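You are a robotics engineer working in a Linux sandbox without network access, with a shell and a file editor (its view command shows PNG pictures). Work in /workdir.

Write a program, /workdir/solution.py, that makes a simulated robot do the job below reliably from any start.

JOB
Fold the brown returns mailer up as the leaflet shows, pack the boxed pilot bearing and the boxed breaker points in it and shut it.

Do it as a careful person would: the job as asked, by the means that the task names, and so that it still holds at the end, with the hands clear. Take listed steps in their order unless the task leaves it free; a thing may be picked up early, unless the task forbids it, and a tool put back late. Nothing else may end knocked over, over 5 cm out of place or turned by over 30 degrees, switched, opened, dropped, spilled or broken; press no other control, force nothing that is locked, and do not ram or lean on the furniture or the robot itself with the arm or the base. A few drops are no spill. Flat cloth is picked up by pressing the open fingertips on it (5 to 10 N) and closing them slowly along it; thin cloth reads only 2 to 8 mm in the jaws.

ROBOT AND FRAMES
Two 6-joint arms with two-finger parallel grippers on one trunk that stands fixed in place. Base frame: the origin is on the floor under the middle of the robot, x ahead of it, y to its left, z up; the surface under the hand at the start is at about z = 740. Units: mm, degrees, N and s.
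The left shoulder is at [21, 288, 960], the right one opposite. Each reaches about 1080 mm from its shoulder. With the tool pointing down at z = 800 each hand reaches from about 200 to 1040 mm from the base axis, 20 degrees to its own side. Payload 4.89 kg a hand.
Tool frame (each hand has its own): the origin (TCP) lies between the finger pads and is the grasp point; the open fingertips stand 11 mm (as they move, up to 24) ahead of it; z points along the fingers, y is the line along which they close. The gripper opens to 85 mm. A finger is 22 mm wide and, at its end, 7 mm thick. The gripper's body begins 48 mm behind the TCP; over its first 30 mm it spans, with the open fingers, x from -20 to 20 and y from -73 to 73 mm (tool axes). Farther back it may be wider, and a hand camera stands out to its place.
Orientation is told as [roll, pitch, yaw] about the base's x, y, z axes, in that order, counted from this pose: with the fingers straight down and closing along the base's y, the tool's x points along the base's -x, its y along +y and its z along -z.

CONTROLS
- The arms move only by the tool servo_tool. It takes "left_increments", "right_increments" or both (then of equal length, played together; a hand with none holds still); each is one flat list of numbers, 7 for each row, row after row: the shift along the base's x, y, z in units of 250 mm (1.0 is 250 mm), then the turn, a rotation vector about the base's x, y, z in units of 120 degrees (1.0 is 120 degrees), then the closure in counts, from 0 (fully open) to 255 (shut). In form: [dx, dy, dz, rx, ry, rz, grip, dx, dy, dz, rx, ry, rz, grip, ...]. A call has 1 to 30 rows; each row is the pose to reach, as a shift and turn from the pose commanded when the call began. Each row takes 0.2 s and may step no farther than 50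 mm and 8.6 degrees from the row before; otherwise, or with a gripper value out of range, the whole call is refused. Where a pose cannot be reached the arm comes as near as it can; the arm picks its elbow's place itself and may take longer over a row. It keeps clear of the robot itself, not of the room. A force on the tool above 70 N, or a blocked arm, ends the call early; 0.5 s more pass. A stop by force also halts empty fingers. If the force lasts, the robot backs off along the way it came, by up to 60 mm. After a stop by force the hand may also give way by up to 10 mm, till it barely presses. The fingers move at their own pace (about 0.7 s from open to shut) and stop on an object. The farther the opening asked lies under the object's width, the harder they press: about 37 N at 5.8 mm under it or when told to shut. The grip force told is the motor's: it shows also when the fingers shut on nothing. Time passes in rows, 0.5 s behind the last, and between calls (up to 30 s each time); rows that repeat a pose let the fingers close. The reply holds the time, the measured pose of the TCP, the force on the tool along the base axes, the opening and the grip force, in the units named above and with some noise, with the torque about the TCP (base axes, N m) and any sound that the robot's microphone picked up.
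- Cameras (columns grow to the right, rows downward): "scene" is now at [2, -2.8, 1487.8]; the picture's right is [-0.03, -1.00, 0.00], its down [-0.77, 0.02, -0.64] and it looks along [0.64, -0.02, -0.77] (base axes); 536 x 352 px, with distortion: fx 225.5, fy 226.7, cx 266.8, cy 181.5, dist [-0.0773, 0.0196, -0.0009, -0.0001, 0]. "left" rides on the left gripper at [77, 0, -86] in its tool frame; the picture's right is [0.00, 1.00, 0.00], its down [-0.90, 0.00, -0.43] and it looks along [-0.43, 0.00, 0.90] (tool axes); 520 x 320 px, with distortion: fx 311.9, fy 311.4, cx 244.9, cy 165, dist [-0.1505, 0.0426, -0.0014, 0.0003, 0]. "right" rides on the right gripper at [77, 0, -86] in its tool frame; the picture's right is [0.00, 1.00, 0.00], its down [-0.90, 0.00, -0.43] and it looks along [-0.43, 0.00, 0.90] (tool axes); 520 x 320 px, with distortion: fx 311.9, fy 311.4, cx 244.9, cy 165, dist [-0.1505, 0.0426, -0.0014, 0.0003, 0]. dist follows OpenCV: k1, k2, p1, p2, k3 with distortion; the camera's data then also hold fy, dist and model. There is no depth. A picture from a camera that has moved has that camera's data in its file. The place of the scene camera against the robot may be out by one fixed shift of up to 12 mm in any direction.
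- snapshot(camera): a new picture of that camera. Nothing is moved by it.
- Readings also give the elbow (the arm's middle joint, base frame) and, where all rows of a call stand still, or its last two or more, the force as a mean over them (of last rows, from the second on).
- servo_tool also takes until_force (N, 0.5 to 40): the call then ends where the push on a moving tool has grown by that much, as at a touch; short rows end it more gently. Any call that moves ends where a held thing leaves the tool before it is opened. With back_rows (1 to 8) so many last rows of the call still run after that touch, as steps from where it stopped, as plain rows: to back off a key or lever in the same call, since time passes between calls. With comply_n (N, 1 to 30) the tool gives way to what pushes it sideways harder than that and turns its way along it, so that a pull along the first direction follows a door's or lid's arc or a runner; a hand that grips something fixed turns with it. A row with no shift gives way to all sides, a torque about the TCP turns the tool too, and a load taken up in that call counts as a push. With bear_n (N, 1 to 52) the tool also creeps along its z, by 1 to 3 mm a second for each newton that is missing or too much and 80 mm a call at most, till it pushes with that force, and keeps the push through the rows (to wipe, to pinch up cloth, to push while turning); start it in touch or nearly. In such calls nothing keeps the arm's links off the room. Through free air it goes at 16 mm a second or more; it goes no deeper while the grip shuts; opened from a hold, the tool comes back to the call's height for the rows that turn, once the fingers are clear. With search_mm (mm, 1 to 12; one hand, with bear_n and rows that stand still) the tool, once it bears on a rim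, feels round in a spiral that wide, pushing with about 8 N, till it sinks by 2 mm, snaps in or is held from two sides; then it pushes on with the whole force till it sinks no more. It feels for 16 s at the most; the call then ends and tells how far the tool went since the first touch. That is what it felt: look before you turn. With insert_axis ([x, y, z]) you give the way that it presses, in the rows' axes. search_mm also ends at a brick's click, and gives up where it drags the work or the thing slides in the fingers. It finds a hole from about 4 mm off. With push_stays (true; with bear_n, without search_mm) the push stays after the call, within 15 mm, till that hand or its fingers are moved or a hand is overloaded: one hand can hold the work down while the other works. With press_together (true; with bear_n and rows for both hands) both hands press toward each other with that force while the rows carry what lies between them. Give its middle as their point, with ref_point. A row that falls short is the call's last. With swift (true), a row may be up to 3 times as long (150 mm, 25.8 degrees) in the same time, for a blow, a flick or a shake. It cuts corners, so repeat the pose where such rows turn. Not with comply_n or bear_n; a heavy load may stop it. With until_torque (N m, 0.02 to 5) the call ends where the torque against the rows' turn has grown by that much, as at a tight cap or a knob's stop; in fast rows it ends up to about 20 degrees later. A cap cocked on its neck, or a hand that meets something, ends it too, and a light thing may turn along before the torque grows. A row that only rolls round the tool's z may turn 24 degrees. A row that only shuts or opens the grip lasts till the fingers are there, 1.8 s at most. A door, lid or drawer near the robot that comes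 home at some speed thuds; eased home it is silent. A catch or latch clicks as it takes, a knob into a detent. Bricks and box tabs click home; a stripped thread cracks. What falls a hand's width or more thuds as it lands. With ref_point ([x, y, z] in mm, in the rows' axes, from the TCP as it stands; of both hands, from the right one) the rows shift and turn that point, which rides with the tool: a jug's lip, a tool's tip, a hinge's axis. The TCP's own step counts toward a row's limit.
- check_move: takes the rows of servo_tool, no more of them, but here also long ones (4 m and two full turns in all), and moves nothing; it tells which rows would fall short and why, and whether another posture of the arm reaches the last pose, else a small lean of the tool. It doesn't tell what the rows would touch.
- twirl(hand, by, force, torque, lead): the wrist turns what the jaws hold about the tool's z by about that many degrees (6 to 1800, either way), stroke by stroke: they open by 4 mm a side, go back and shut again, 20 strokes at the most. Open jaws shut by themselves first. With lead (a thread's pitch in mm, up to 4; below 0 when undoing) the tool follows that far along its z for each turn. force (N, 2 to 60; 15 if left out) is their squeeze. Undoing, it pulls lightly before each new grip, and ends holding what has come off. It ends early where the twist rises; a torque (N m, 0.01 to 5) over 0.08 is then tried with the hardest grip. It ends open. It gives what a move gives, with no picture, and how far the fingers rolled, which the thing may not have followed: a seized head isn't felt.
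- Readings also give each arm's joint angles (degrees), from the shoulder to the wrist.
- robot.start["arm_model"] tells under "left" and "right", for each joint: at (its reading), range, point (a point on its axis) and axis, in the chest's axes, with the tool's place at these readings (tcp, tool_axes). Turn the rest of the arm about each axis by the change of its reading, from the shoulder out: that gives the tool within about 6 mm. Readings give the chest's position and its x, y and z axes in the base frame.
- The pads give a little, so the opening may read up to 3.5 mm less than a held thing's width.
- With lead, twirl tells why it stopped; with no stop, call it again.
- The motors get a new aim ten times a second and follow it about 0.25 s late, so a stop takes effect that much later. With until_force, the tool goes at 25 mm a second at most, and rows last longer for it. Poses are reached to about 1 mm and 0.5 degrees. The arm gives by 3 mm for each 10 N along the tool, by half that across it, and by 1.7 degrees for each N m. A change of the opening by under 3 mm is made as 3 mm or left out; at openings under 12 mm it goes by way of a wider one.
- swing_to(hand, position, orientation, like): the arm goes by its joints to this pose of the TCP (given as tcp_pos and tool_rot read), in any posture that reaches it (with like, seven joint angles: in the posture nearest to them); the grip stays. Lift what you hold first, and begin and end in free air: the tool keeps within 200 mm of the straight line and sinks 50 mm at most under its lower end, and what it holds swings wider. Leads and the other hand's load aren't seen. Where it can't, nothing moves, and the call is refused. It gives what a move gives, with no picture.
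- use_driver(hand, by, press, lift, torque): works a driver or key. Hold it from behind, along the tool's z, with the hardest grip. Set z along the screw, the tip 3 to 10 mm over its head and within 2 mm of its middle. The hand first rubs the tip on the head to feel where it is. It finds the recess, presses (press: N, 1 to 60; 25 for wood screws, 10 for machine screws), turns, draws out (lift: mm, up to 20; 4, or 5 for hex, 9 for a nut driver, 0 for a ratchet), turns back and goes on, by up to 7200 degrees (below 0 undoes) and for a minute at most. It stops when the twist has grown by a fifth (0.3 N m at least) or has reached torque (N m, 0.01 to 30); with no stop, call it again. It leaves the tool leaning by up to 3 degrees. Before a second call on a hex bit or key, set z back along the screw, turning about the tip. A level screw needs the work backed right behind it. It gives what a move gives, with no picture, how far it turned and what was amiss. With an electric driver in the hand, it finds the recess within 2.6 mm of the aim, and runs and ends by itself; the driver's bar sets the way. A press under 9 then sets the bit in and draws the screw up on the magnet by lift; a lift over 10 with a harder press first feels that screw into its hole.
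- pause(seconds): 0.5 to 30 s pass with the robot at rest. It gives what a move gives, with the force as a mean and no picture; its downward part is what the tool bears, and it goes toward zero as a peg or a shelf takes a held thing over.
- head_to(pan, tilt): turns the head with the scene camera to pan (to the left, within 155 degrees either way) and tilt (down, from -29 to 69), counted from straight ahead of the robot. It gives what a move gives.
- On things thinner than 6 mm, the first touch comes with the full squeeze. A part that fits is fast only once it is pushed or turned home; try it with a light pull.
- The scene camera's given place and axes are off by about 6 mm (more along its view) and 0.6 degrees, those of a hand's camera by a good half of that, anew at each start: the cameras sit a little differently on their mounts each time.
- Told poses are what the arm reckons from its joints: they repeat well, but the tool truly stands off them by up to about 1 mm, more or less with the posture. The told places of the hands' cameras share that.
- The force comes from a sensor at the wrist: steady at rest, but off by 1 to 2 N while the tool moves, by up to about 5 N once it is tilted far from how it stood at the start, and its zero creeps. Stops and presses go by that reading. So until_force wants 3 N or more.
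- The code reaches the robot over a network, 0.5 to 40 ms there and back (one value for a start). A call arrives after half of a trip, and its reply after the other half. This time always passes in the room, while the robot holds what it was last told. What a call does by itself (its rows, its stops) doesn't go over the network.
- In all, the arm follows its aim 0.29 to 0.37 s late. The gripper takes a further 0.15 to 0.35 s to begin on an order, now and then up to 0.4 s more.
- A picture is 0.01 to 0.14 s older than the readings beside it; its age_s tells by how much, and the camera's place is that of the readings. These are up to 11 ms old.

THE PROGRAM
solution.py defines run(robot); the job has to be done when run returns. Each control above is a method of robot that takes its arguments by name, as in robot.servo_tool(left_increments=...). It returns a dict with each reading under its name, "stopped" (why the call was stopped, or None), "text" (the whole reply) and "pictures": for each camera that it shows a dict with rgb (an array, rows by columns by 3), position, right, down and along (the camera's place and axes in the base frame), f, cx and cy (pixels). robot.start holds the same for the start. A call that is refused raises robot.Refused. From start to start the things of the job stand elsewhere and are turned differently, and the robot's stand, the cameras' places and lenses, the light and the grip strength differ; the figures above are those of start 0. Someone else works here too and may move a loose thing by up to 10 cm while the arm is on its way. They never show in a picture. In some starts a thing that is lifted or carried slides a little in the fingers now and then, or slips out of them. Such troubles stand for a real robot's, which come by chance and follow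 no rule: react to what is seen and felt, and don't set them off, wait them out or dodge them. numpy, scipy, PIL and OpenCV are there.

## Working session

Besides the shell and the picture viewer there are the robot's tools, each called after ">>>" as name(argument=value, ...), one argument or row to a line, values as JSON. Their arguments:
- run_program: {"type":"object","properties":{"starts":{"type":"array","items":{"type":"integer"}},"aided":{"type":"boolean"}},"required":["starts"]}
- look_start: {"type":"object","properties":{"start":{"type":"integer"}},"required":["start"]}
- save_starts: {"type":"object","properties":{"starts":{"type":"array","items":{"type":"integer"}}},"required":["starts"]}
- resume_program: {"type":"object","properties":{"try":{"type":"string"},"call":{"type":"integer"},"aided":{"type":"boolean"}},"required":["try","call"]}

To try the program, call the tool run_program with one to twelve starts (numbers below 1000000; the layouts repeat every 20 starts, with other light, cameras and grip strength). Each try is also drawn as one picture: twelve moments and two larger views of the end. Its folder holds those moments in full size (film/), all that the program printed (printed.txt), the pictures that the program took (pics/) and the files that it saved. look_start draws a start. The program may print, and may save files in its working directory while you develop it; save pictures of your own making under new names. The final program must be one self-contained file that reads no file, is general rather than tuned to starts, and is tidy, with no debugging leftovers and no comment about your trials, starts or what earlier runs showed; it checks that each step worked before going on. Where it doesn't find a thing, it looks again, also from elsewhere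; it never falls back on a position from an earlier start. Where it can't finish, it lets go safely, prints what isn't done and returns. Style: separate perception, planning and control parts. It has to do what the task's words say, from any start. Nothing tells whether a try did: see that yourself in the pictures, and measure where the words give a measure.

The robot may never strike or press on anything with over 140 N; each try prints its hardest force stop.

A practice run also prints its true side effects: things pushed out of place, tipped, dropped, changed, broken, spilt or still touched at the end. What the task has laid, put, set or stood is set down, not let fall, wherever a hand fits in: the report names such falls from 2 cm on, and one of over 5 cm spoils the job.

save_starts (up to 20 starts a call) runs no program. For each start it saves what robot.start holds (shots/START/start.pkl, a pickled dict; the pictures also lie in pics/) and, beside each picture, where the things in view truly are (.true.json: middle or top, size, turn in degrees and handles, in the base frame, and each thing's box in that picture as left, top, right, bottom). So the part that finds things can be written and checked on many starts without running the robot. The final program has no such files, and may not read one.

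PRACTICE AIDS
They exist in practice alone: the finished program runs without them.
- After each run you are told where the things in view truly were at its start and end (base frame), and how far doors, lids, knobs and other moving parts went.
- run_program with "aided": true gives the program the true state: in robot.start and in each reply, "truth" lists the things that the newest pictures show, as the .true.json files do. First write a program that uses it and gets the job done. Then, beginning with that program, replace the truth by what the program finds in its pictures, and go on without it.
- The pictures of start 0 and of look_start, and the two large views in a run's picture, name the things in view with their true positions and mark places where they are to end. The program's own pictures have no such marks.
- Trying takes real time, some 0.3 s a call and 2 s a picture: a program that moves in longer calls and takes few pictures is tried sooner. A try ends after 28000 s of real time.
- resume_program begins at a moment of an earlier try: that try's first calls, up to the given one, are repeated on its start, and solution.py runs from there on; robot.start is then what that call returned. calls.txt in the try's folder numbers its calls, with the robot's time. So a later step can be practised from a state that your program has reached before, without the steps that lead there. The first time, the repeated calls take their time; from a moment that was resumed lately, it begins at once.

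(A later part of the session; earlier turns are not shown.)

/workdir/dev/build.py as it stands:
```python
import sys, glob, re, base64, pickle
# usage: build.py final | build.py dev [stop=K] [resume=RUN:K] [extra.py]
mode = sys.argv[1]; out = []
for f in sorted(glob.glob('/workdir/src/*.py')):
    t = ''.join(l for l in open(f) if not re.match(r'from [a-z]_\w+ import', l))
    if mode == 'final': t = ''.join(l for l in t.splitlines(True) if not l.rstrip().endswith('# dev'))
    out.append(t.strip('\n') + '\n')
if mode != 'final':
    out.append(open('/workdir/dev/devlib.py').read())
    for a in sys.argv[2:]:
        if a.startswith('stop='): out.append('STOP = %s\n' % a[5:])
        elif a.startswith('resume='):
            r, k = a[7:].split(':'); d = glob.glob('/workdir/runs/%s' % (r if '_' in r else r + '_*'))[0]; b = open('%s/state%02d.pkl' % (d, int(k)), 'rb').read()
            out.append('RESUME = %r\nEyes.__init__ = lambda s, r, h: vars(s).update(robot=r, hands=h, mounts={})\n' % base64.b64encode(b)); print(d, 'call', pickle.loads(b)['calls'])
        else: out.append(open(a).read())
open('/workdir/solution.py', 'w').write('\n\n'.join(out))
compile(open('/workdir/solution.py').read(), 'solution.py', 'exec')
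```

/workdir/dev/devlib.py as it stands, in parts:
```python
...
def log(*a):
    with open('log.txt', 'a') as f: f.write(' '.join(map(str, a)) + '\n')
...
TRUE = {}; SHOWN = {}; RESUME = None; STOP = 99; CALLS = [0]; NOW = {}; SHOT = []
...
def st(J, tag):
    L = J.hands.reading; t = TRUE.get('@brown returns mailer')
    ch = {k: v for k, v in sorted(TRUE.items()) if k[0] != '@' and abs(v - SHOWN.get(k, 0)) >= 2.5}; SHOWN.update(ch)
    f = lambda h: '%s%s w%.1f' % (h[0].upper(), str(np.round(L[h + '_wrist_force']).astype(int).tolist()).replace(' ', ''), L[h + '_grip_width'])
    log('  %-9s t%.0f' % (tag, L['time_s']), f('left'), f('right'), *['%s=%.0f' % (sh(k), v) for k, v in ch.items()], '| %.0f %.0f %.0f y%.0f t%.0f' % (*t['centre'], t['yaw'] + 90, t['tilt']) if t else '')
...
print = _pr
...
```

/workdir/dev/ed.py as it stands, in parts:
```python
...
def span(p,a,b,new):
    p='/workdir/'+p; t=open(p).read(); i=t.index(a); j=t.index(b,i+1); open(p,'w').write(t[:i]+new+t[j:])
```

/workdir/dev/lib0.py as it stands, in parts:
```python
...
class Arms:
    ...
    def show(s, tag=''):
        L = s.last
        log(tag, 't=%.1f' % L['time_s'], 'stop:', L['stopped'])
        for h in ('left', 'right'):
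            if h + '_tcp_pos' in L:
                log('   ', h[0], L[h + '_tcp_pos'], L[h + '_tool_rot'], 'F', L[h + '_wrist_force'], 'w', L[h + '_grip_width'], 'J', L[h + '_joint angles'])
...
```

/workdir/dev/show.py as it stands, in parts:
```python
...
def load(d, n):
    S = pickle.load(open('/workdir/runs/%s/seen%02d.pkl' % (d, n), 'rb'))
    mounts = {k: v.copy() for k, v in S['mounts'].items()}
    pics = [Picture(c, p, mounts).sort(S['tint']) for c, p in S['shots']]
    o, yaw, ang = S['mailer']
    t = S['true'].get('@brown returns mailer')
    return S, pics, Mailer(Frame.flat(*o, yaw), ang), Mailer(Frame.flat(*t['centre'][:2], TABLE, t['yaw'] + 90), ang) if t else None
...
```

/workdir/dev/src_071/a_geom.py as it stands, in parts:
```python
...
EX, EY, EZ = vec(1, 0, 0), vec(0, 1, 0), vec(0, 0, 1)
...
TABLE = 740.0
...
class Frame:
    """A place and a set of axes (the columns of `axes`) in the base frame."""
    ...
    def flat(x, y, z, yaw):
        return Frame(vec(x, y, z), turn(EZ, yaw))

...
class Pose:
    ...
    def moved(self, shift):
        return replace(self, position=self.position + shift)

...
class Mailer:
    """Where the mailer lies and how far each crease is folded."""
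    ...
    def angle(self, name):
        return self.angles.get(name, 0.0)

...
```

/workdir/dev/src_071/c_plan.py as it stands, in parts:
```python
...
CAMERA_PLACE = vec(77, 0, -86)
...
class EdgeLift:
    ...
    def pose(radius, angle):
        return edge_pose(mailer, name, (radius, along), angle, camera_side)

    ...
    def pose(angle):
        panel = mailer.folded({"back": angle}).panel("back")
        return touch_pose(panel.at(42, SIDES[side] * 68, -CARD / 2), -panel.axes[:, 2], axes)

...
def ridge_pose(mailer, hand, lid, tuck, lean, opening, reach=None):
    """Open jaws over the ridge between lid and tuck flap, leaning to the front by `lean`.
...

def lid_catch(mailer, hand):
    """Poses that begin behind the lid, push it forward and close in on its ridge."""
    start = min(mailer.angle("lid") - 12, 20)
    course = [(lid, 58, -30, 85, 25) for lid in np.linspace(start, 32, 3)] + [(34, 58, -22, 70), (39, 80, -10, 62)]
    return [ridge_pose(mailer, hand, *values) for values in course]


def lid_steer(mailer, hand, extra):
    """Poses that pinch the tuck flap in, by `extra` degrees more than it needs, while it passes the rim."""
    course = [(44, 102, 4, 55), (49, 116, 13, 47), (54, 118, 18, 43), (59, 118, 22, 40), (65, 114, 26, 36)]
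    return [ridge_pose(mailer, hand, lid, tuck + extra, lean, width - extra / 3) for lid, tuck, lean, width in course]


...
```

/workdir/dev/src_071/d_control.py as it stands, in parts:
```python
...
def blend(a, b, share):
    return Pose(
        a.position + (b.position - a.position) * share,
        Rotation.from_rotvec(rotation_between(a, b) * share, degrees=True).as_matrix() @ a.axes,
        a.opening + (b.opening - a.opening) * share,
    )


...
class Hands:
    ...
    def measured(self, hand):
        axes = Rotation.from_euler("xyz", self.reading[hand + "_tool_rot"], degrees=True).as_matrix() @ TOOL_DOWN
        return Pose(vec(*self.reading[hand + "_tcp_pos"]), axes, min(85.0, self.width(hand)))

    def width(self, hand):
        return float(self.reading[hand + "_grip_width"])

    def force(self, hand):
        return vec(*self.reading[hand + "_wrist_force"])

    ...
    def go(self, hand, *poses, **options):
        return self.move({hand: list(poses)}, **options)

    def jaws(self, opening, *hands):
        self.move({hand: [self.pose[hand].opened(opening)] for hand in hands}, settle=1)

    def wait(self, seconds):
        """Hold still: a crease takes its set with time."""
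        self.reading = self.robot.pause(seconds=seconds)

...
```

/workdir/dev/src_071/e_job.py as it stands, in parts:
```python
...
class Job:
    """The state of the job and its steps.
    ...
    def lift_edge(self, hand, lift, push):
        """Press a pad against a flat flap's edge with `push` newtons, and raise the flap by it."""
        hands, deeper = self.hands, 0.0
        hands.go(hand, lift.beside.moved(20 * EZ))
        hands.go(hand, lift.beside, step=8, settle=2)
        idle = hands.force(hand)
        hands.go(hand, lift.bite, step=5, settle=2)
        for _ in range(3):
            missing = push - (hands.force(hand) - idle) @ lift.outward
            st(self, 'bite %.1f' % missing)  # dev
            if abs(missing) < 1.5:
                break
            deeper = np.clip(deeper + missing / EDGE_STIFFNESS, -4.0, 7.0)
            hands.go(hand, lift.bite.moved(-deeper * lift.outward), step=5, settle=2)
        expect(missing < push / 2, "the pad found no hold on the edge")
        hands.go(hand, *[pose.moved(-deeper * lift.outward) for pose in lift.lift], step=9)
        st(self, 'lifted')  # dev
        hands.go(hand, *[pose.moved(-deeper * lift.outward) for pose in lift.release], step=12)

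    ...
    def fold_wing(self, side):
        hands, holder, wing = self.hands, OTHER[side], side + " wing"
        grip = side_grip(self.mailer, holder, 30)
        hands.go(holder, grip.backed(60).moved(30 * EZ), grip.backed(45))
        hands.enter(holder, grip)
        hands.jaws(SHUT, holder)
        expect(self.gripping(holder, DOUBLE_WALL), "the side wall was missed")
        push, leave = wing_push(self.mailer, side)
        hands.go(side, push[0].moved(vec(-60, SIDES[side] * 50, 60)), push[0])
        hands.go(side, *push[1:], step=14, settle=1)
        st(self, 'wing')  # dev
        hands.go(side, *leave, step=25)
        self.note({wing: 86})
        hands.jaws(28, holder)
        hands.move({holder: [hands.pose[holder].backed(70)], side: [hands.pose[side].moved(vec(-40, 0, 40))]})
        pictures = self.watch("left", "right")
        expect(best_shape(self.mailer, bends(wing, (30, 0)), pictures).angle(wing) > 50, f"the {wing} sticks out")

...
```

View /workdir/runs/071_start157/film.png

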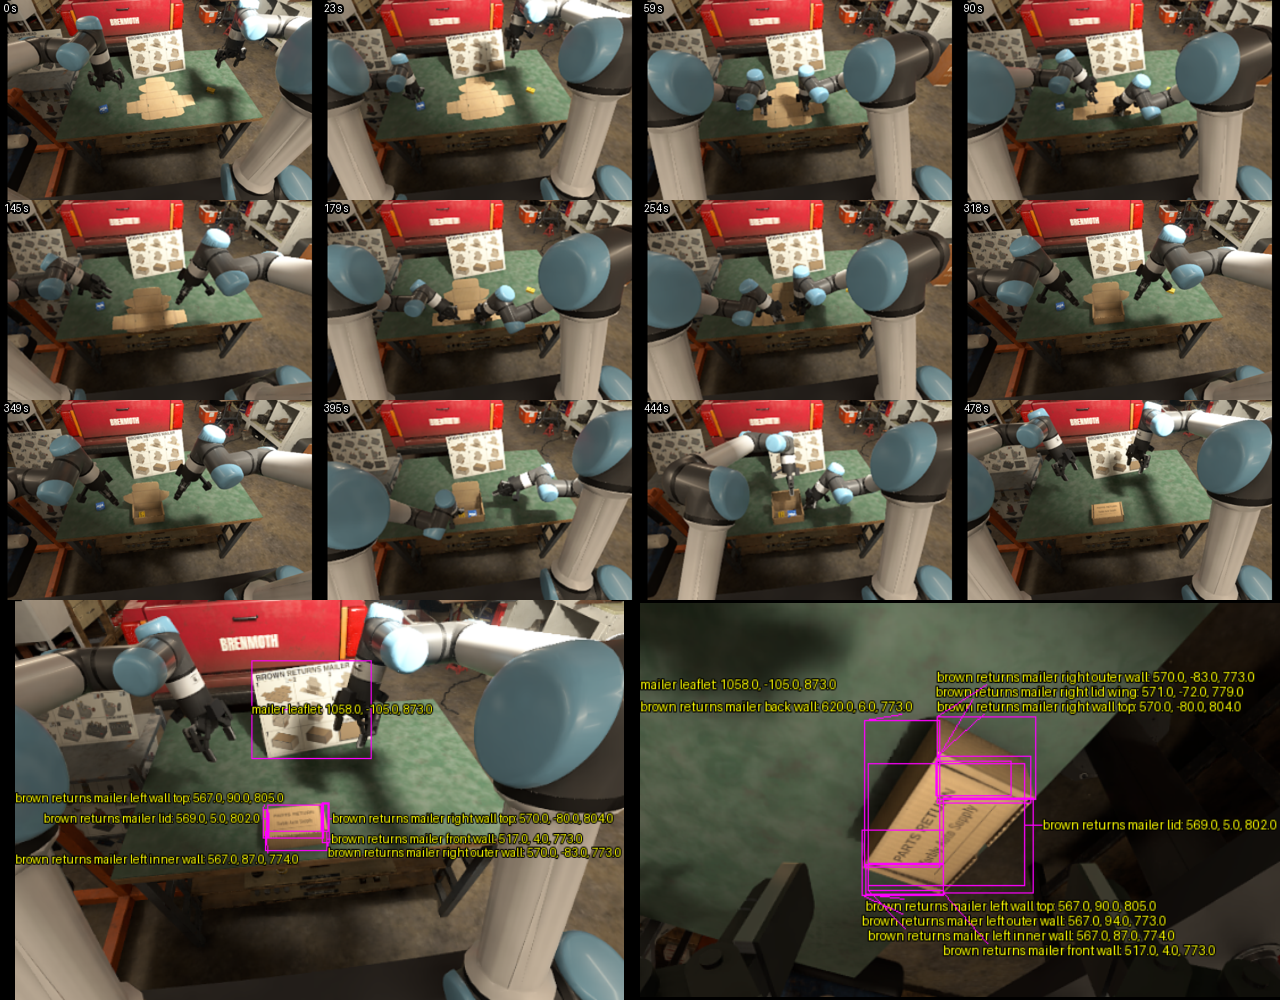

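```bash
cd /workdir && sed -n '/^== 10/,$p' runs/070_start143/log.txt | cut -c1-190; echo; sed -n '/^== 12/,$p' runs/071_start150/log.txt | cut -c1-190; for f in runs/07[01]*/log.txt; do echo -n "${f:14:3} "; sed -n '/^== 11/,$p' $f | grep -E "seen|pinned|  tuck|caught" | head -4 | awk '/seen/{printf "%s %s %s err %s %s %s ", $3,$4,$5,$7,$8,$9} !/seen/{printf "|%s", substr($0,index($0,"|")+1,18)}'; sed -n '/^== 12/,$p' $f | grep caught | grep -oE "(lid|tuck)=[-0-9]*" | tr '\n' ' '; echo; done
```

```text
== 10 fold the right wing in (call 259)
  wing      t435 L[-1,-1,-2] w9.6 R[0,-1,-3] w0.0 lid=-4 Rwing=170 | 572 -1 741 y1 t0
      share 0.96 [(302, 33), (223, 1), (239, 1)]
  seen25 t0 571 -0 y-0.0 err +0.1 +1.6 -0.0 lid=-3/-2 Rwing=94/91
      scan {'Rwing': 30} -6180
== 11 fold the left wing in (call 271)
  wing      t457 L[-2,0,-2] w0.0 R[1,0,-1] w9.6 Lwing=169 Rwing=90 | 572 0 741 y-1 t0
      share 0.95 [(302, 37), (230, 0), (230, 2)]
  seen26 t0 572 2 y-0.6 err -0.2 +1.6 -0.6 Lwing=90/87 lid=-3/-1 Rwing=95/90
      scan {'Lwing': 30} -5283
== 12 tuck the lid in (call 283)
  pinned    t469 L[0,0,-1] w85.2 R[-6,-3,39] w0.0 Lwing=87 lid=-1 | 572 0 741 y0 t0
  tuck      t478 L[-3,-6,3] w2.8 R[-1,-6,36] w0.0 back=86 lid=-32 tuck=108 | 573 1 741 y-1 t0
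  caught    t494 L[8,4,16] w69.6 R[0,-6,34] w0.0 back=91 lid=24 tuck=82 | 573 2 741 y-1 t0
  steer     t495 L[3,3,21] w63.6 R[0,-5,35] w0.0 lid=27 tuck=98 | 573 2 741 y-1 t0
  steer     t498 L[5,4,20] w61.2 R[0,-5,35] w0.0 tuck=104 | 573 2 741 y-1 t0
  steer     t500 L[-1,0,6] w51.2 R[-1,-6,35] w0.0 lid=39 tuck=112 | 573 2 741 y-1 t0
  steer     t501 L[-3,-2,4] w42.0 R[0,-5,35] w0.0 lid=46 tuck=126 | 573 2 741 y-1 t0
  steer     t503 L[2,0,0] w39.2 R[0,-5,35] w0.0 lid=50 tuck=129 | 573 2 741 y-1 t0
  steer     t504 L[2,0,0] w36.4 R[-2,-5,35] w0.0 lid=55 | 573 2 741 y-1 t0
  !! stopped in row 3 (left hand): the held thing left the tool; the commanded pose is now the measured one
  steer     t506 L[-3,-3,2] w31.6 R[5,-3,36] w0.0 lid=62 Rinner=88 tuck=123 | 573 2 741 y0 t0
  home      t507 L[1,-2,0] w61.2 R[3,-4,36] w0.0 lid=67 tuck=105 | 573 2 741 y0 t0
  home      t509 L[0,-2,1] w60.8 R[2,-5,36] w0.0 lid=77 tuck=101 | 573 2 741 y0 t0
  home      t510 L[0,-1,2] w60.8 R[3,-5,36] w0.0 lid=85 tuck=94 | 573 3 741 y0 t0
  home      t511 L[-1,-1,1] w60.8 R[3,-4,36] w0.0 lid=91 tuck=89 | 573 3 741 y0 t0
  home      t512 L[0,0,6] w61.2 R[2,-4,36] w0.0 | 573 3 741 y0 t0
      scan {'lid': 85} -12
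      share 0.96 [(281, 20), (86, 0), (98, 0)]
  seen27 t0 569 5 y-2.6 err -1.8 +1.3 -1.6
PRINT The mailer is folded, packed and shut.

== 12 tuck the lid in (call 244)
  pinned    t425 L[2,1,0] w84.8 R[-7,-4,37] w0.0 Lwing=88 lid=-1 | 597 4 741 y2 t0
  tuck      t435 L[2,3,7] w3.2 R[0,-4,34] w0.0 back=86 lid=-32 tuck=109 | 598 5 741 y2 t0
  !! stopped in row 25 (left hand): the held thing left the tool; the commanded pose is now the measured one
  caught    t453 L[2,0,2] w62.1 R[0,-4,34] w0.0 back=91 lid=35 Rwing=88 tuck=82 | 593 7 741 y5 t0
  steer     t454 L[0,0,3] w55.7 R[0,-5,34] w0.0 lid=43 tuck=101 | 593 7 741 y5 t0
  steer     t457 L[-1,0,2] w48.3 R[0,-4,34] w0.0 lid=46 tuck=115 | 594 7 741 y5 t0
  !! stopped in row 3 (left hand): the held thing left the tool; the commanded pose is now the measured one
  steer     t460 L[-1,2,4] w44.5 R[0,-4,34] w0.0 lid=50 | 594 7 741 y5 t0
  steer     t462 L[4,0,1] w40.3 R[0,-5,35] w0.0 lid=55 tuck=121 | 594 7 741 y5 t0
  !! stopped in row 3 (left hand): the held thing left the tool; the commanded pose is now the measured one
  steer     t464 L[3,1,2] w36.8 R[0,-4,33] w0.0 lid=62 tuck=117 | 594 8 741 y5 t0
  home      t466 L[4,1,2] w61.1 R[0,-4,34] w0.0 lid=66 tuck=106 | 594 8 741 y5 t0
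  home      t467 L[2,1,2] w60.8 R[0,-4,34] w0.0 lid=77 tuck=100 | 594 8 741 y5 t0
  home      t469 L[2,-1,3] w60.8 R[0,-4,34] w0.0 lid=85 tuck=94 | 594 8 741 y5 t0
  home      t470 L[2,0,2] w60.8 R[0,-4,34] w0.0 lid=92 tuck=88 | 594 8 741 y5 t0
  home      t471 L[2,2,8] w61.1 R[0,-4,34] w0.0 | 594 8 741 y5 t0
      scan {'lid': 85} 0
      share 0.94 [(219, 30), (136, 0), (118, 0)]
  seen24 t0 593 9 y5.4 err -0.5 +0.9 +0.4
PRINT The mailer is folded, packed and shut.
140 573 -2 y-0.0 err +0.5 -1.0 -0.0 | 573 -1 741 y0 t0| 574 -1 741 y0 t0| 575 0 741 y0 t0lid=35 tuck=79 
141 569 1 y0.7 err -0.6 +0.0 -0.3 | 570 1 741 y1 t0| 571 2 741 y0 t0| 568 4 741 y3 t0lid=37 tuck=79 
142 569 4 y2.5 err -0.8 +0.0 +0.5 | 570 4 741 y2 t0| 571 5 741 y2 t0| 569 6 741 y3 t0lid=36 tuck=79 
143 572 2 y-0.6 err -0.2 +1.6 -0.6 | 572 0 741 y0 t0| 573 1 741 y-1 t0| 573 2 741 y-1 t0lid=24 tuck=82 
144 574 -4 y-0.0 err +0.2 -0.6 -0.0 | 574 -3 741 y0 t0| 575 -3 741 y0 t0| 575 -2 741 y0 t0lid=35 tuck=78 
145 577 -1 y-1.5 err +1.0 +0.6 -0.5 | 576 -2 741 y-1 t0| 577 -1 741 y-1 t0| 577 0 741 y-1 t0lid=36 tuck=81 
146 568 4 y2.3 err -0.8 +1.1 +0.3 | 569 3 741 y2 t0| 569 4 741 y2 t0| 565 6 741 y5 t0lid=37 tuck=81 
147 573 3 y2.6 err -0.3 +1.5 +0.6 | 573 2 741 y2 t0| 574 3 741 y2 t0| 572 5 741 y3 t0lid=35 tuck=80 
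148 573 -4 y0.5 err -0.0 -1.0 +0.5 | 573 -3 741 y0 t0| 574 -2 741 y0 t0| 574 -1 741 y0 t0lid=36 tuck=79 
149 574 -6 y-2.7 err +0.0 -1.9 -0.7 | 574 -4 741 y-2 t0| 576 -4 741 y-3 t0| 576 -3 741 y-3 t0lid=37 tuck=77 
150 597 5 y2.8 err +0.2 +0.9 +0.8 | 597 4 741 y2 t0| 598 5 741 y2 t0| 593 7 741 y5 t0lid=35 tuck=82 
151 573 -1 y-0.3 err +0.8 +1.2 -0.3 | 572 -2 741 y0 t0| 574 -1 741 y-1 t0| 574 0 741 y-1 t0lid=36 tuck=78 
152 577 1 y-1.3 err +1.8 +0.2 -0.3 | 575 1 741 y-1 t0| 577 1 741 y-1 t0| 577 2 741 y-1 t0lid=35 tuck=80 
153 570 -1 y0.9 err -0.1 -0.7 -0.1 | 570 0 741 y1 t0| 572 1 741 y0 t0| 572 2 741 y1 t0lid=37 tuck=76 
154 574 3 y-0.5 err +0.2 +1.2 -0.5 | 574 2 741 y0 t0| 575 2 741 y-1 t0| 575 3 741 y-1 t0lid=36 tuck=79 
155 576 0 y1.3 err +1.7 -0.5 +0.3 | 574 1 741 y1 t0| 575 1 741 y1 t0| 575 2 741 y1 t0lid=35 tuck=80 
156 568 -1 y0.9 err -0.3 -0.6 -0.1 | 569 0 741 y1 t0| 570 0 741 y1 t0| 568 2 741 y2 t0lid=38 tuck=75 
157 568 2 y1.9 err -1.7 -0.2 -0.1 | 570 2 741 y2 t0| 570 2 741 y1 t0| 570 3 741 y2 t0lid=36 tuck=76 
158 576 -1 y-1.7 err +1.7 +0.4 -0.7 | 574 -1 741 y-1 t0| 576 0 741 y-2 t0| 577 0 741 y-2 t0lid=36 tuck=80 
159 574 -3 y-0.8 err +0.5 -0.6 -0.8 | 573 -2 741 y0 t0| 574 -1 741 y-1 t0| 574 0 741 y-1 t0lid=36 tuck=80 
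```

```bash
cd /workdir && for f in runs/07[01]*/log.txt; do sed -n '/^== 11/,$p' $f | grep seen | head -1 | grep -oE "[LR]wing=[0-9/]*" | tr '\n' ' '; done; python3 - <<'E'
import sys
sys.path.insert(0,'dev'); from ed import *
sub(J,'''        hands.go(side, *push[1:], step=14, settle=1)
        st(self, 'wing')''','''        hands.go(side, *push[1:], step=14)
        hands.wait(3)
        st(self, 'wing')''')
sub(J,'if abs(missing) < 1.5:','if -2.5 < missing < 0.5:')
E
python3 dev/build.py dev resume=070_start143:10
```

```text
Lwing=90/87 Rwing=90/87 Lwing=90/87 Rwing=88/85 Lwing=88/86 Rwing=87/84 Lwing=90/87 Rwing=95/90 Lwing=90/87 Rwing=89/88 Lwing=90/87 Rwing=89/87 Lwing=88/87 Rwing=88/85 Lwing=89/87 Rwing=88/84 Lwing=90/87 Rwing=89/87 Lwing=90/86 Rwing=89/87 Lwing=90/88 Rwing=87/85 Lwing=90/87 Rwing=91/87 Lwing=90/88 Rwing=89/88 Lwing=89/86 Rwing=90/88 Lwing=89/86 Rwing=89/87 Lwing=90/88 Rwing=89/87 Lwing=88/86 Rwing=90/84 Lwing=90/87 Rwing=89/87 Lwing=90/88 Rwing=89/88 Lwing=89/87 Rwing=91/88 /workdir/runs/070_start143 call 259
```

```bash
cd /workdir && awk '$1>=283 && $1<=300' runs/070_start143/calls.txt | cut -c1-120; cp solution.py /tmp/sol_wing.py; cat > solution.py <<'E'
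import numpy as np, cv2
def run(robot):
    ims=[]
    for c in ('scene','left','right'):
        r=robot.snapshot(camera=c); ims.append(r['pictures'][c]['rgb'])
        print([(t['name'][21:],round(t['now'],1)) for t in r.get('truth',[]) if 'now' in t])
E
```

```text
283 464.7 s snapshot
284 467.4 s servo_tool
285 469.0 s servo_tool
286 471.9 s servo_tool
287 473.7 s servo_tool
288 475.5 s servo_tool
289 478.5 s servo_tool
290 480.5 s servo_tool
291 482.1 s servo_tool
292 483.5 s servo_tool
293 486.9 s servo_tool
294 488.1 s servo_tool
295 493.5 s servo_tool
296 495.1 s servo_tool
297 495.9 s servo_tool
298 497.6 s servo_tool
299 498.4 s servo_tool
300 500.0 s servo_tool
```

>>> resume_program(
  try="070_start143",
  call=295,
  aided=true,
)

```text
start 143: the program ran to its end; ended at 494 s after 3 calls; force stops 0; side effects: return box lid is still touched; return box flap is still touched; return box right side is still touched; return box right roll is still touched; picture: runs/072_start143/film.png
truly, at the start (base frame, mm): brown returns mailer middle [626.0, 154.0, 741.0], turned -73.0 degrees; boxed pilot bearing middle [664.0, 433.0, 749.0], turned -121.0 degrees; brown returns mailer inside top [630.0, 155.0, 743.0], turned -73.0 degrees; boxed breaker points middle [645.0, -235.0, 749.0], turned 106.0 degrees; brown returns mailer left inner wall middle [571.0, 334.0, 741.0], turned to -0.0 degrees (shut 90.0, open 0.0); brown returns mailer left wall top middle [581.0, 302.0, 741.0], turned to -0.0 degrees (shut 90.0, open 0.0); brown returns mailer left outer wall middle [591.0, 269.0, 741.0], turned to -0.0 degrees (shut 90.0, open 0.0); brown returns mailer left back ear middle [673.0, 281.0, 741.0], turned to 0.0 degrees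 (shut 90.0, open 0.0); brown returns mailer left front ear middle [517.0, 233.0, 741.0], turned to -0.0 degrees (shut 90.0, open 0.0); brown returns mailer left lid wing middle [754.0, 298.0, 741.0], turned to 0.0 degrees (shut 90.0, open 0.0); brown returns mailer back wall middle [706.0, 178.0, 741.0], turned to -0.0 degrees (shut 90.0, open 0.0); brown returns mailer front wall middle [547.0, 130.0, 741.0], turned to 0.0 degrees (shut 90.0, open 0.0); brown returns mailer lid middle [783.0, 202.0, 741.0], turned to -0.0 degrees (shut 90.0, open 0.0); brown returns mailer right inner wall middle [681.0, -27.0, 741.0], turned to -0.0 degrees (shut 90.0, open 0.0); brown returns mailer right front ear middle [579.0, 27.0, 741.0], turned to -0.0 degrees (shut 90.0, open 0.0); brown returns mailer right wall top middle [671.0, 6.0, 741.0], turned to -0.0 degrees (shut 90.0, open 0.0)
truly, at the end (base frame, mm): brown returns mailer middle [573.0, 2.0, 741.0], turned -91.0 degrees; boxed pilot bearing middle [573.0, -20.0, 752.0], turned -91.0 degrees; brown returns mailer inside top [577.0, 2.0, 743.0], turned -91.0 degrees; boxed breaker points middle [576.0, 45.0, 752.0], turned 0.0 degrees; brown returns mailer right wall top middle [572.0, -83.0, 804.0], turned to 91.7 degrees (shut 90.0, open 0.0); brown returns mailer tuck flap middle [554.0, 2.0, 887.0], turned to 81.9 degrees (shut 90.0, open 0.0); brown returns mailer right lid wing middle [581.0, -75.0, 840.0], turned to 90.4 degrees (shut 90.0, open 0.0); brown returns mailer right outer wall middle [572.0, -86.0, 773.0], turned to 90.4 degrees (shut 90.0, open 0.0); brown returns mailer right inner wall middle [572.0, -79.0, 773.0], turned to 87.6 degrees (shut 90.0, open 0.0); brown returns mailer lid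 middle [602.0, 1.0, 850.0], turned to 23.8 degrees (shut 90.0, open 0.0); brown returns mailer left lid wing middle [582.0, 80.0, 840.0], turned to 86.8 degrees (shut 90.0, open 0.0); brown returns mailer front wall middle [522.0, 2.0, 773.0], turned to 89.9 degrees (shut 90.0, open 0.0); brown returns mailer back wall middle [624.0, 1.0, 773.0], turned to 91.2 degrees (shut 90.0, open 0.0); brown returns mailer left wall top middle [574.0, 87.0, 804.0], turned to 90.9 degrees (shut 90.0, open 0.0)
truly, parts that move: brown returns mailer left inner wall turns from 90 (shut) to 0 (open) degrees: -0 at the start, -0.1 to 108.9 on the way, 88.4 at the end; brown returns mailer left wall top turns from 90 (shut) to 0 (open) degrees: -0 at the start, -0 to 98.1 on the way, 90.9 at the end; brown returns mailer left outer wall turns from 90 (shut) to 0 (open) degrees: -0 at the start, -0 to 90.4 on the way, 89.6 at the end; brown returns mailer left back ear turns from 90 (shut) to 0 (open) degrees: 0 at the start, -49.8 to 161.9 on the way, 89.4 at the end; brown returns mailer left front ear turns from 90 (shut) to 0 (open) degrees: -0 at the start, -0 to 165.4 on the way, 89.4 at the end; brown returns mailer left lid wing turns from 90 (shut) to 0 (open) degrees: 0 at the start, 0 to 168.7 on the way, 86.8 at the end; brown returns mailer back wall turns from 90 (shut) to 0 (open) degrees: -0 at the start, -0 to 154.3 on the way, 91.2 at the end; brown returns mailer front wall turns from 90 (shut) to 0 (open) degrees: 0 at the start, 0 to 89.9 on the way, 89.9 at the end
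[('right wall top', 91.7), ('tuck flap', 81.9), ('right lid wing', 90.4), ('right outer wall', 90.4), ('right inner wall', 87.6), ('right front ear', 91.1), ('lid', 23.8), ('right back ear', 91.1), ('left lid wing', 86.8), ('front wall', 89.9), ('back wall', 91.2), ('left wall top', 90.9)]
[('right wall top', 91.7), ('tuck flap', 81.9), ('right lid wing', 90.4), ('right outer wall', 90.4), ('right inner wall', 87.6), ('right front ear', 91.1), ('lid', 23.8), ('right back ear', 91.1), ('left lid wing', 86.8), ('front wall', 89.9), ('back wall', 91.2), ('left wall top', 90.9)]
[('right wall top', 91.7), ('tuck flap', 81.9), ('right lid wing', 90.4), ('right outer wall', 90.4), ('right inner wall', 87.6), ('lid', 23.8), ('left lid wing', 86.8), ('front wall', 89.9), ('back wall', 91.2), ('left wall top', 90.9)]
```

```bash
cd /workdir && ls runs/072_start143/pics; python3 - <<'E'
import cv2,glob,numpy as np
fs=sorted(glob.glob('runs/072_start143/pics/*.png'))[-3:]
print(fs)
ims=[cv2.imread(f) for f in fs]
o=[]
for f,a in zip(fs,ims):
    if 'scene' in f: a=a[130:290,140:400]; a=cv2.resize(a,(1040,640),interpolation=cv2.INTER_CUBIC)
    else: a=cv2.resize(a,(1040,640),interpolation=cv2.INTER_CUBIC)
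    o.append((255*(a/255.)**0.7).astype('uint8'))
cv2.imwrite('/tmp/show.png',cv2.resize(np.vstack(o),None,fx=.75,fy=.75,interpolation=cv2.INTER_AREA))
E
```

```text
338_scene.json
338_scene.png
339_left.json
339_left.png
340_right.json
340_right.png
['runs/072_start143/pics/338_scene.png', 'runs/072_start143/pics/339_left.png', 'runs/072_start143/pics/340_right.png']
```

View /tmp/show.png

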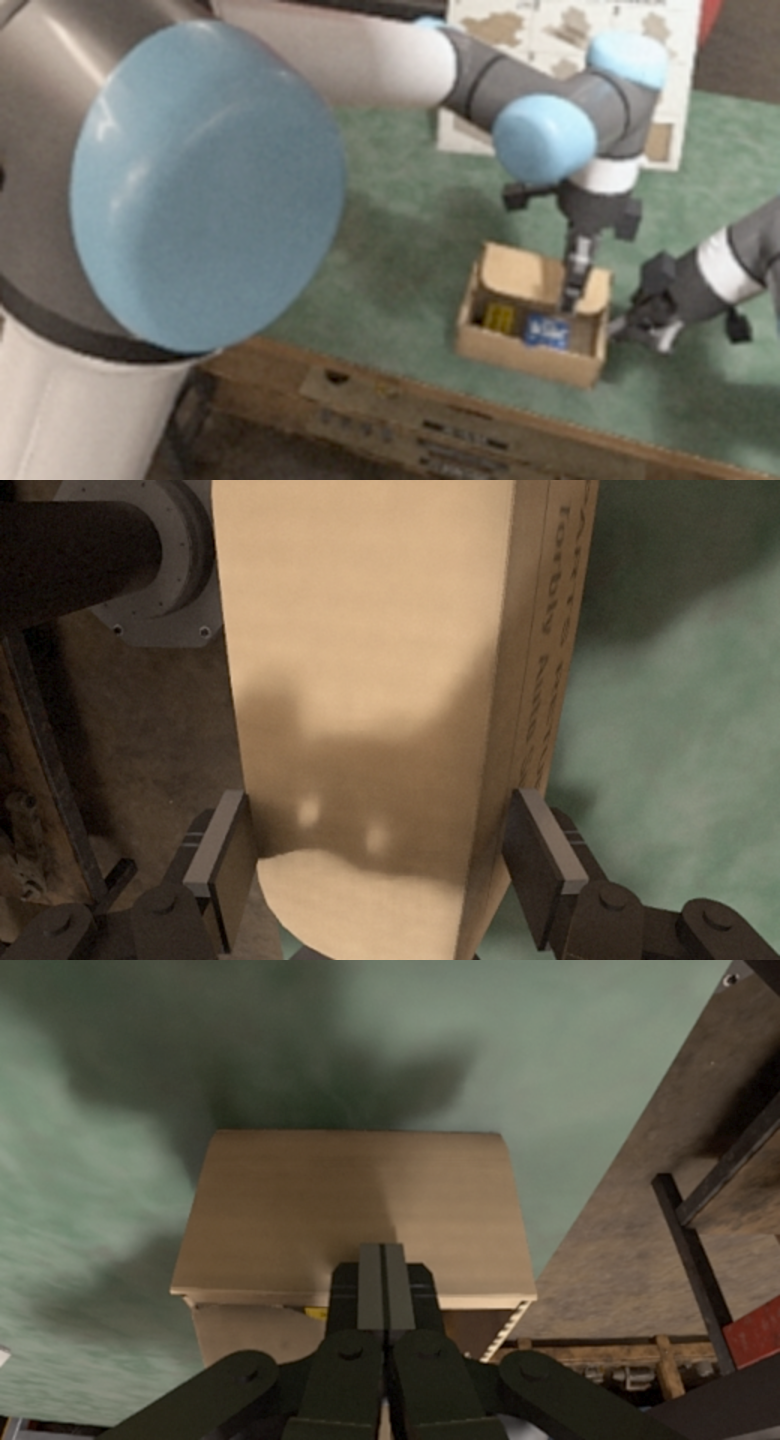

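```bash
cd /workdir && cp /tmp/sol_wing.py solution.py
```

```text
(no output)
```

>>> resume_program(
  try="070_start143",
  call=259,
  aided=true,
)

```text
start 143: the program ran to its end; ended at 533 s after 62 calls; force stops 0; side effects: none; picture: runs/073_start143/film.png
truly, at the start (base frame, mm): brown returns mailer middle [626.0, 154.0, 741.0], turned -73.0 degrees; boxed pilot bearing middle [664.0, 433.0, 749.0], turned -121.0 degrees; brown returns mailer inside top [630.0, 155.0, 743.0], turned -73.0 degrees; boxed breaker points middle [645.0, -235.0, 749.0], turned 106.0 degrees; brown returns mailer left inner wall middle [571.0, 334.0, 741.0], turned to -0.0 degrees (shut 90.0, open 0.0); brown returns mailer left wall top middle [581.0, 302.0, 741.0], turned to -0.0 degrees (shut 90.0, open 0.0); brown returns mailer left outer wall middle [591.0, 269.0, 741.0], turned to -0.0 degrees (shut 90.0, open 0.0); brown returns mailer left back ear middle [673.0, 281.0, 741.0], turned to 0.0 degrees (shut 90.0, open 0.0); brown returns mailer left front ear middle [517.0, 233.0, 741.0], turned to -0.0 degrees (shut 90.0, open 0.0); brown returns mailer left lid wing middle [754.0, 298.0, 741.0], turned to 0.0 degrees (shut 90.0, open 0.0); brown returns mailer back wall middle [706.0, 178.0, 741.0], turned to -0.0 degrees (shut 90.0, open 0.0); brown returns mailer front wall middle [547.0, 130.0, 741.0], turned to 0.0 degrees (shut 90.0, open 0.0); brown returns mailer lid middle [783.0, 202.0, 741.0], turned to -0.0 degrees (shut 90.0, open 0.0); brown returns mailer right inner wall middle [681.0, -27.0, 741.0], turned to -0.0 degrees (shut 90.0, open 0.0); brown returns mailer right front ear middle [579.0, 27.0, 741.0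], turned to -0.0 degrees (shut 90.0, open 0.0); brown returns mailer right wall top middle [671.0, 6.0, 741.0], turned to -0.0 degrees (shut 90.0, open 0.0)
truly, at the end (base frame, mm): brown returns mailer left wall top middle [573.0, 90.0, 804.0], turned to 90.7 degrees (shut 90.0, open 0.0); brown returns mailer right wall top middle [569.0, -80.0, 804.0], turned to 91.5 degrees (shut 90.0, open 0.0); brown returns mailer left lid wing middle [574.0, 81.0, 779.0], turned to 93.2 degrees (shut 90.0, open 0.0); brown returns mailer left outer wall middle [573.0, 93.0, 773.0], turned to 89.6 degrees (shut 90.0, open 0.0); brown returns mailer right lid wing middle [571.0, -70.0, 779.0], turned to 94.4 degrees (shut 90.0, open 0.0); brown returns mailer left inner wall middle [573.0, 86.0, 774.0], turned to 88.6 degrees (shut 90.0, open 0.0); brown returns mailer right outer wall middle [569.0, -84.0, 773.0], turned to 89.6 degrees (shut 90.0, open 0.0); brown returns mailer right inner wall middle [569.0, -76.0, 774.0], turned to 87.8 degrees (shut 90.0, open 0.0); brown returns mailer lid middle [571.0, 5.0, 802.0], turned to 91.5 degrees (shut 90.0, open 0.0); brown returns mailer back wall middle [622.0, 4.0, 773.0], turned to 91.2 degrees (shut 90.0, open 0.0); brown returns mailer front wall middle [519.0, 6.0, 773.0], turned to 89.2 degrees (shut 90.0, open 0.0)
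truly, parts that move: brown returns mailer left inner wall turns from 90 (shut) to 0 (open) degrees: -0 at the start, -0.1 to 108.9 on the way, 88.6 at the end; brown returns mailer left wall top turns from 90 (shut) to 0 (open) degrees: -0 at the start, -0 to 98.1 on the way, 90.7 at the end; brown returns mailer left outer wall turns from 90 (shut) to 0 (open) degrees: -0 at the start, -0 to 90.4 on the way, 89.6 at the end; brown returns mailer left back ear turns from 90 (shut) to 0 (open) degrees: 0 at the start, -49.8 to 161.9 on the way, 89.4 at the end; brown returns mailer left front ear turns from 90 (shut) to 0 (open) degrees: -0 at the start, -0 to 165.4 on the way, 89.4 at the end; brown returns mailer left lid wing turns from 90 (shut) to 0 (open) degrees: 0 at the start, 0 to 169 on the way, 93.2 at the end; brown returns mailer back wall turns from 90 (shut) to 0 (open) degrees: -0 at the start, -0 to 154.3 on the way, 91.2 at the end; brown returns mailer front wall turns from 90 (shut) to 0 (open) degrees: 0 at the start, 0 to 89.9 on the way, 89.2 at the end
The mailer is folded, packed and shut.
```

```bash
cd /workdir && cut -c1-170 runs/073_start143/log.txt
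```

```text
== 10 fold the right wing in (call 259)
  wing      t437 L[0,-2,-1] w9.6 R[0,0,-2] w0.0 back=89 front=90 Lbe=89 Lfe=90 Linner=88 Louter=90 Ltop=92 lid=-5 Rbe=89 Rfe=89 Rinner=86 Router=90 Rtop=93 Rwing=168 | 57
      share 0.95 [(290, 37), (223, 1), (236, 1)]
  seen1 t0 571 -0 y-0.0 err +0.3 +1.5 -0.0 lid=-3/-1 Rwing=99/96
      scan {'Rwing': 30} -6460
== 11 fold the left wing in (call 272)
  wing      t462 L[-3,0,-3] w0.0 R[1,0,-2] w9.6 Lwing=169 Rwing=96 | 572 0 741 y0 t0
      share 0.96 [(292, 26), (231, 0), (214, 4)]
  seen2 t0 572 2 y-0.4 err -0.0 +1.7 -0.4 Lwing=86/96 lid=-3/-1 Rwing=99/96
      scan {'Lwing': 30} -5468
== 12 tuck the lid in (call 285)
  pinned    t474 L[0,0,-1] w85.2 R[-6,-3,38] w0.0 Lwing=96 lid=-1 | 572 0 741 y0 t0
  tuck      t484 L[-2,-5,2] w3.2 R[-2,-6,36] w0.0 back=86 lid=-32 tuck=109 | 573 1 741 y-1 t0
  caught    t500 L[4,6,19] w69.6 R[0,-5,35] w0.0 back=91 lid=24 tuck=82 | 573 2 741 y0 t0
  steer     t501 L[4,2,20] w62.8 R[0,-6,34] w0.0 lid=27 tuck=99 | 573 2 741 y0 t0
  steer     t504 L[6,3,21] w60.4 R[0,-5,34] w0.0 tuck=106 | 573 2 741 y0 t0
  !! stopped in row 2 (left hand): the held thing left the tool; the commanded pose is now the measured one
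  steer     t507 L[-1,0,5] w51.6 R[3,-3,38] w0.0 lid=39 tuck=112 | 573 2 741 y0 t0
  steer     t508 L[-3,-1,3] w42.4 R[3,-3,38] w0.0 Lwing=93 lid=47 tuck=126 | 573 2 741 y0 t0
  !! stopped in row 3 (left hand): the held thing left the tool; the commanded pose is now the measured one
  steer     t511 L[-3,-1,2] w38.8 R[1,-5,37] w0.0 lid=51 tuck=129 | 573 2 741 y0 t0
  steer     t512 L[1,-2,1] w36.0 R[1,-5,38] w0.0 lid=55 | 573 2 741 y0 t0
  !! stopped in row 3 (left hand): the held thing left the tool; the commanded pose is now the measured one
  steer     t515 L[0,-2,0] w32.4 R[4,-4,37] w0.0 lid=62 tuck=123 | 573 3 741 y0 t0
  home      t516 L[1,-2,0] w60.4 R[3,-4,37] w0.0 lid=67 tuck=105 | 573 3 741 y0 t0
  home      t518 L[0,-1,2] w60.4 R[3,-4,37] w0.0 lid=77 tuck=101 | 573 3 741 y0 t0
  home      t519 L[1,-1,2] w60.4 R[3,-4,36] w0.0 lid=86 tuck=94 | 573 3 741 y0 t0
  home      t520 L[1,0,2] w60.4 R[3,-4,36] w0.0 lid=91 tuck=89 | 573 3 741 y0 t0
  home      t521 L[0,0,6] w60.8 R[3,-4,36] w0.0 | 573 3 741 y0 t0
      scan {'lid': 85} -14
      share 0.97 [(277, 16), (88, 0), (95, 0)]
  seen3 t0 569 5 y-1.9 err -1.8 +0.5 -0.9
PRINT The mailer is folded, packed and shut.
```

```bash
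cd /workdir && cat runs/072_start143/pics/339_left.json | head -40 | tr -d '\n ' | cut -c1-700; echo; cat > /tmp/q.py <<'E'
import sys,json,pickle
sys.path.insert(0,'/workdir/src')
from c_plan import *
m=Mailer(Frame.flat(572,2,TABLE,-0.6),{'lid':-2})
for p in lid_catch(m,'left'): print(p.position.round(1),p.axes[:,2].round(2),p.opening, (p.position+p.axes@CAMERA_PLACE).round(1))
d=json.load(open('/workdir/runs/072_start143/pics/339_left.json'))
E
python3 /tmp/q.py; ls runs/073_start143 runs/073_start143/film; grep -n "lag\|heard\|\*\*" runs/070_start143/log.txt | tail -5
```

```text
{"position":[574.0,50.3,972.2],"right":[0.9923,-0.0047,-0.1236],"down":[0.0491,-0.9023,0.4284],"along":[-0.1136,-0.4312,-0.8951],"f":311.9,"cx":244.9,"cy":165.0,"fy":311.4,"dist":[-0.1505,0.0426,-0.0014,0.0003,0],"model":"radial","age_s":0.091}

[611.3 -28.4 906.9] [-0.5   0.01 -0.87] 85 [655.1  48.1 981.4]
[581.8 -28.1 908.8] [-0.5   0.01 -0.87] 85 [625.6  48.4 983.2]
[553.9 -27.8 899. ] [-0.5   0.01 -0.87] 85 [597.7  48.7 973.5]
[559.8 -27.9 890.5] [-0.37  0.   -0.93] 70 [592.8  48.8 970.2]
[557.7 -27.9 877.6] [-0.17  0.   -0.98] 62 [573.5  49.  962.3]
runs/073_start143:
calls.txt
film
film.png
log.txt
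pics
printed.txt
seen01.pkl
seen02.pkl
seen03.pkl
solution.py
state10.pkl
state11.pkl
state12.pkl

runs/073_start143/film:
00_0s.png
01_26s.png
02_59s.png
03_91s.png
04_116s.png
05_151s.png
06_187s.png
07_237s.png
08_303s.png
09_403s.png
10_470s.png
11_533s.png
49:  lag right t118 2.5 mm 0.9 deg
58:  lag right t150 3.1 mm 0.7 deg
60:  lag left t174 3.2 mm 0.3 deg
91:  ** t=292.4 click
101:  ** t=337.9 click
```

```bash
cd /workdir && cat > dev/x_catch.py <<'E'
def _lower(self):
    hands, catch = self.hands, lid_catch(self.mailer, "left")
    def tell(tag):
        r = hands.robot.snapshot(camera='scene'); m = hands.measured('left')
        log(tag, 'lid %.1f tuck %.1f back %.1f' % (TRUE['lid'], TRUE['tuck'], TRUE['back']), (m.position - hands.pose['left'].position).round(1), 'w', hands.width('left'), hands.force('left').round())
    tell('start')
    hands.go("left", catch[0].moved(85 * EZ), catch[0].moved(30 * EZ)); tell('above')
    hands.go("left", catch[0], step=10); tell('c0')
    for k, p in enumerate(catch[1:]):
        a = hands.pose['left']
        for s in (0.5, 1.0):
            hands.go("left", blend(a, p, s), step=4, twist=3); tell('c%.1f' % (k + s))
    raise SystemExit
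Job.lower_lid = _lower
E
python3 dev/build.py dev resume=070_start143:12 dev/x_catch.py
```

```text
/workdir/runs/070_start143 call 283
```

>>> resume_program(
  try="070_start143",
  call=283,
  aided=true,
)

```text
start 143: the program ran to its end; ended at 500 s after 30 calls; force stops 0; side effects: return box lid is still touched; return box flap is still touched; return box right side is still touched; return box right roll is still touched; picture: runs/074_start143/film.png
truly, at the start (base frame, mm): brown returns mailer middle [626.0, 154.0, 741.0], turned -73.0 degrees; boxed pilot bearing middle [664.0, 433.0, 749.0], turned -121.0 degrees; brown returns mailer inside top [630.0, 155.0, 743.0], turned -73.0 degrees; boxed breaker points middle [645.0, -235.0, 749.0], turned 106.0 degrees; brown returns mailer left inner wall middle [571.0, 334.0, 741.0], turned to -0.0 degrees (shut 90.0, open 0.0); brown returns mailer left wall top middle [581.0, 302.0, 741.0], turned to -0.0 degrees (shut 90.0, open 0.0); brown returns mailer left outer wall middle [591.0, 269.0, 741.0], turned to -0.0 degrees (shut 90.0, open 0.0); brown returns mailer left back ear middle [673.0, 281.0, 741.0], turned to 0.0 degrees (shut 90.0, open 0.0); brown returns mailer left front ear middle [517.0, 233.0, 741.0], turned to -0.0 degrees (shut 90.0, open 0.0); brown returns mailer left lid wing middle [754.0, 298.0, 741.0], turned to 0.0 degrees (shut 90.0, open 0.0); brown returns mailer back wall middle [706.0, 178.0, 741.0], turned to -0.0 degrees (shut 90.0, open 0.0); brown returns mailer front wall middle [547.0, 130.0, 741.0], turned to 0.0 degrees (shut 90.0, open 0.0); brown returns mailer lid middle [783.0, 202.0, 741.0], turned to -0.0 degrees (shut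 90.0, open 0.0); brown returns mailer right inner wall middle [681.0, -27.0, 741.0], turned to -0.0 degrees (shut 90.0, open 0.0); brown returns mailer right front ear middle [579.0, 27.0, 741.0], turned to -0.0 degrees (shut 90.0, open 0.0); brown returns mailer right wall top middle [671.0, 6.0, 741.0], turned to -0.0 degrees (shut 90.0, open 0.0)
truly, at the end (base frame, mm): brown returns mailer middle [573.0, 2.0, 741.0], turned -90.0 degrees; boxed pilot bearing middle [573.0, -19.0, 752.0], turned -91.0 degrees; brown returns mailer inside top [577.0, 2.0, 743.0], turned -90.0 degrees; boxed breaker points middle [575.0, 45.0, 752.0], turned 0.0 degrees; brown returns mailer right wall top middle [572.0, -82.0, 804.0], turned to 91.7 degrees (shut 90.0, open 0.0); brown returns mailer right lid wing middle [575.0, -75.0, 831.0], turned to 90.4 degrees (shut 90.0, open 0.0); brown returns mailer tuck flap middle [539.0, 2.0, 873.0], turned to 80.6 degrees (shut 90.0, open 0.0); brown returns mailer right outer wall middle [572.0, -86.0, 773.0], turned to 90.4 degrees (shut 90.0, open 0.0); brown returns mailer right inner wall middle [572.0, -79.0, 773.0], turned to 87.6 degrees (shut 90.0, open 0.0); brown returns mailer lid middle [593.0, 2.0, 845.0], turned to 34.7 degrees (shut 90.0, open 0.0); brown returns mailer right front ear middle [543.0, -82.0, 772.0], turned to 91.1 degrees (shut 90.0, open 0.0); brown returns mailer front wall middle [521.0, 2.0, 773.0], turned to 89.9 degrees (shut 90.0, open 0.0); brown returns mailer left lid wing middle [575.0, 80.0, 831.0], turned to 87.1 degrees (shut 90.0, open 0.0); brown returns mailer back wall middle [623.0, 2.0, 773.0], turned to 91.2 degrees (shut 90.0, open 0.0); brown returns mailer left wall top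 middle [573.0, 87.0, 804.0], turned to 90.9 degrees (shut 90.0, open 0.0); brown returns mailer left inner wall middle [573.0, 83.0, 774.0], turned to 88.4 degrees (shut 90.0, open 0.0)
truly, parts that move: brown returns mailer left inner wall turns from 90 (shut) to 0 (open) degrees: -0 at the start, -0 to 88.4 on the way, 88.4 at the end; brown returns mailer left wall top turns from 90 (shut) to 0 (open) degrees: -0 at the start, -0 to 92.6 on the way, 90.9 at the end; brown returns mailer left outer wall turns from 90 (shut) to 0 (open) degrees: -0 at the start, -0 to 89.7 on the way, 89.6 at the end; brown returns mailer left back ear turns from 90 (shut) to 0 (open) degrees: 0 at the start, 0 to 0 on the way, 0 at the end; brown returns mailer left front ear turns from 90 (shut) to 0 (open) degrees: -0 at the start, -0 to -0 on the way, -0 at the end; brown returns mailer left lid wing turns from 90 (shut) to 0 (open) degrees: 0 at the start, 0 to 168.7 on the way, 87.1 at the end; brown returns mailer back wall turns from 90 (shut) to 0 (open) degrees: -0 at the start, -0 to 91.2 on the way, 91.2 at the end; brown returns mailer front wall turns from 90 (shut) to 0 (open) degrees: 0 at the start, 0 to 89.9 on the way, 89.9 at the end
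```

```bash
cd /workdir && cut -c1-170 runs/074_start143/log.txt
```

```text
== 12 tuck the lid in (call 283)
  pinned    t469 L[-1,0,-1] w85.2 R[-7,-4,39] w0.0 back=89 front=90 Linner=88 Louter=90 Ltop=91 Lwing=87 Rfe=90 Rinner=88 Router=90 Rtop=92 Rwing=90 | 572 0 741 y0 t0
  tuck      t478 L[-3,-8,2] w2.8 R[-2,-6,36] w0.0 back=86 lid=-33 tuck=110 | 573 1 741 y0 t0
start lid -2.2 tuck 54.6 back 89.8 [-0.5  0.4  0. ] w 40.0 [-3. -6. -4.]
above lid -2.2 tuck 54.6 back 89.8 [-0.7 -0.1 -0.3] w 85.2 [1. 2. 1.]
c0 lid -2.2 tuck 54.6 back 89.8 [-0.7 -0.2  0.8] w 85.2 [2. 3. 1.]
c0.5 lid -2.2 tuck 54.6 back 89.8 [ 0.2 -0.6 -0. ] w 85.2 [2. 3. 1.]
c1.0 lid 7.4 tuck 54.5 back 90.6 [ 0.3 -0.4 -0.3] w 85.2 [3. 3. 0.]
c1.5 lid 16.8 tuck 54.4 back 91.2 [ 1.  -0.5  0.1] w 85.2 [4. 2. 1.]
c2.0 lid 28.7 tuck 54.4 back 91.2 [ 0.9 -0.3 -0.3] w 85.2 [5. 3. 1.]
c2.5 lid 30.0 tuck 54.3 back 91.2 [ 0.4 -0.5 -0.1] w 77.6 [4. 3. 1.]
c3.0 lid 30.7 tuck 57.6 back 91.2 [-0.  -0.2  0.5] w 71.2 [2. 1. 2.]
c3.5 lid 33.7 tuck 66.8 back 91.2 [-0.5 -0.2  1.1] w 65.2 [2. 2. 3.]
c4.0 lid 34.6 tuck 80.6 back 91.2 [ 0.8 -0.2  0.4] w 63.2 [2. 2. 2.]
```

```bash
cd /workdir && python3 - <<'E'
import sys
sys.path.insert(0,'dev'); from ed import *
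sub(J,'''        hands.go(side, *push[1:], step=14)
        hands.wait(3)
''','''        hands.go(side, *push[1:], step=14, settle=5)
''')
span(C,'def lid_catch(','def lid_steer(','''def lid_catch(mailer, hand):
    """Poses that begin behind the lid and push it forward, and those that then close in on its ridge."""
    start = min(mailer.angle("lid") - 12, 20)
    push = [ridge_pose(mailer, hand, lid, 58, -30, 85, reach=25) for lid in np.linspace(start, 32, 3)]
    return push, [ridge_pose(mailer, hand, *values) for values in ((34, 58, -22, 70), (39, 80, -10, 62))]


''')
sub(J,'''        hands, catch = self.hands, lid_catch(self.mailer, "left")
        hands.go("left", catch[0].moved(85 * EZ), catch[0].moved(30 * EZ))
        hands.go("left", catch[0], step=10)
        hands.go("left", *catch[1:], step=4, twist=3, settle=1)
''','''        hands, (push, clasp) = self.hands, lid_catch(self.mailer, "left")
        hands.go("left", push[0].moved(85 * EZ), push[0].moved(30 * EZ))
        hands.go("left", push[0], step=10)
        hands.go("left", *push[1:], step=4, twist=3)
        # The jaws lag behind the arm, and would come down past the flap's edge if they closed on the way.
        hands.jaws(clasp[0].opening, "left")
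        st(self, 'closed')  # dev
        hands.go("left", *clasp, step=4, twist=3, settle=1)
''')
E
python3 dev/build.py dev resume=070_start143:10
```

```text
/workdir/runs/070_start143 call 259
```

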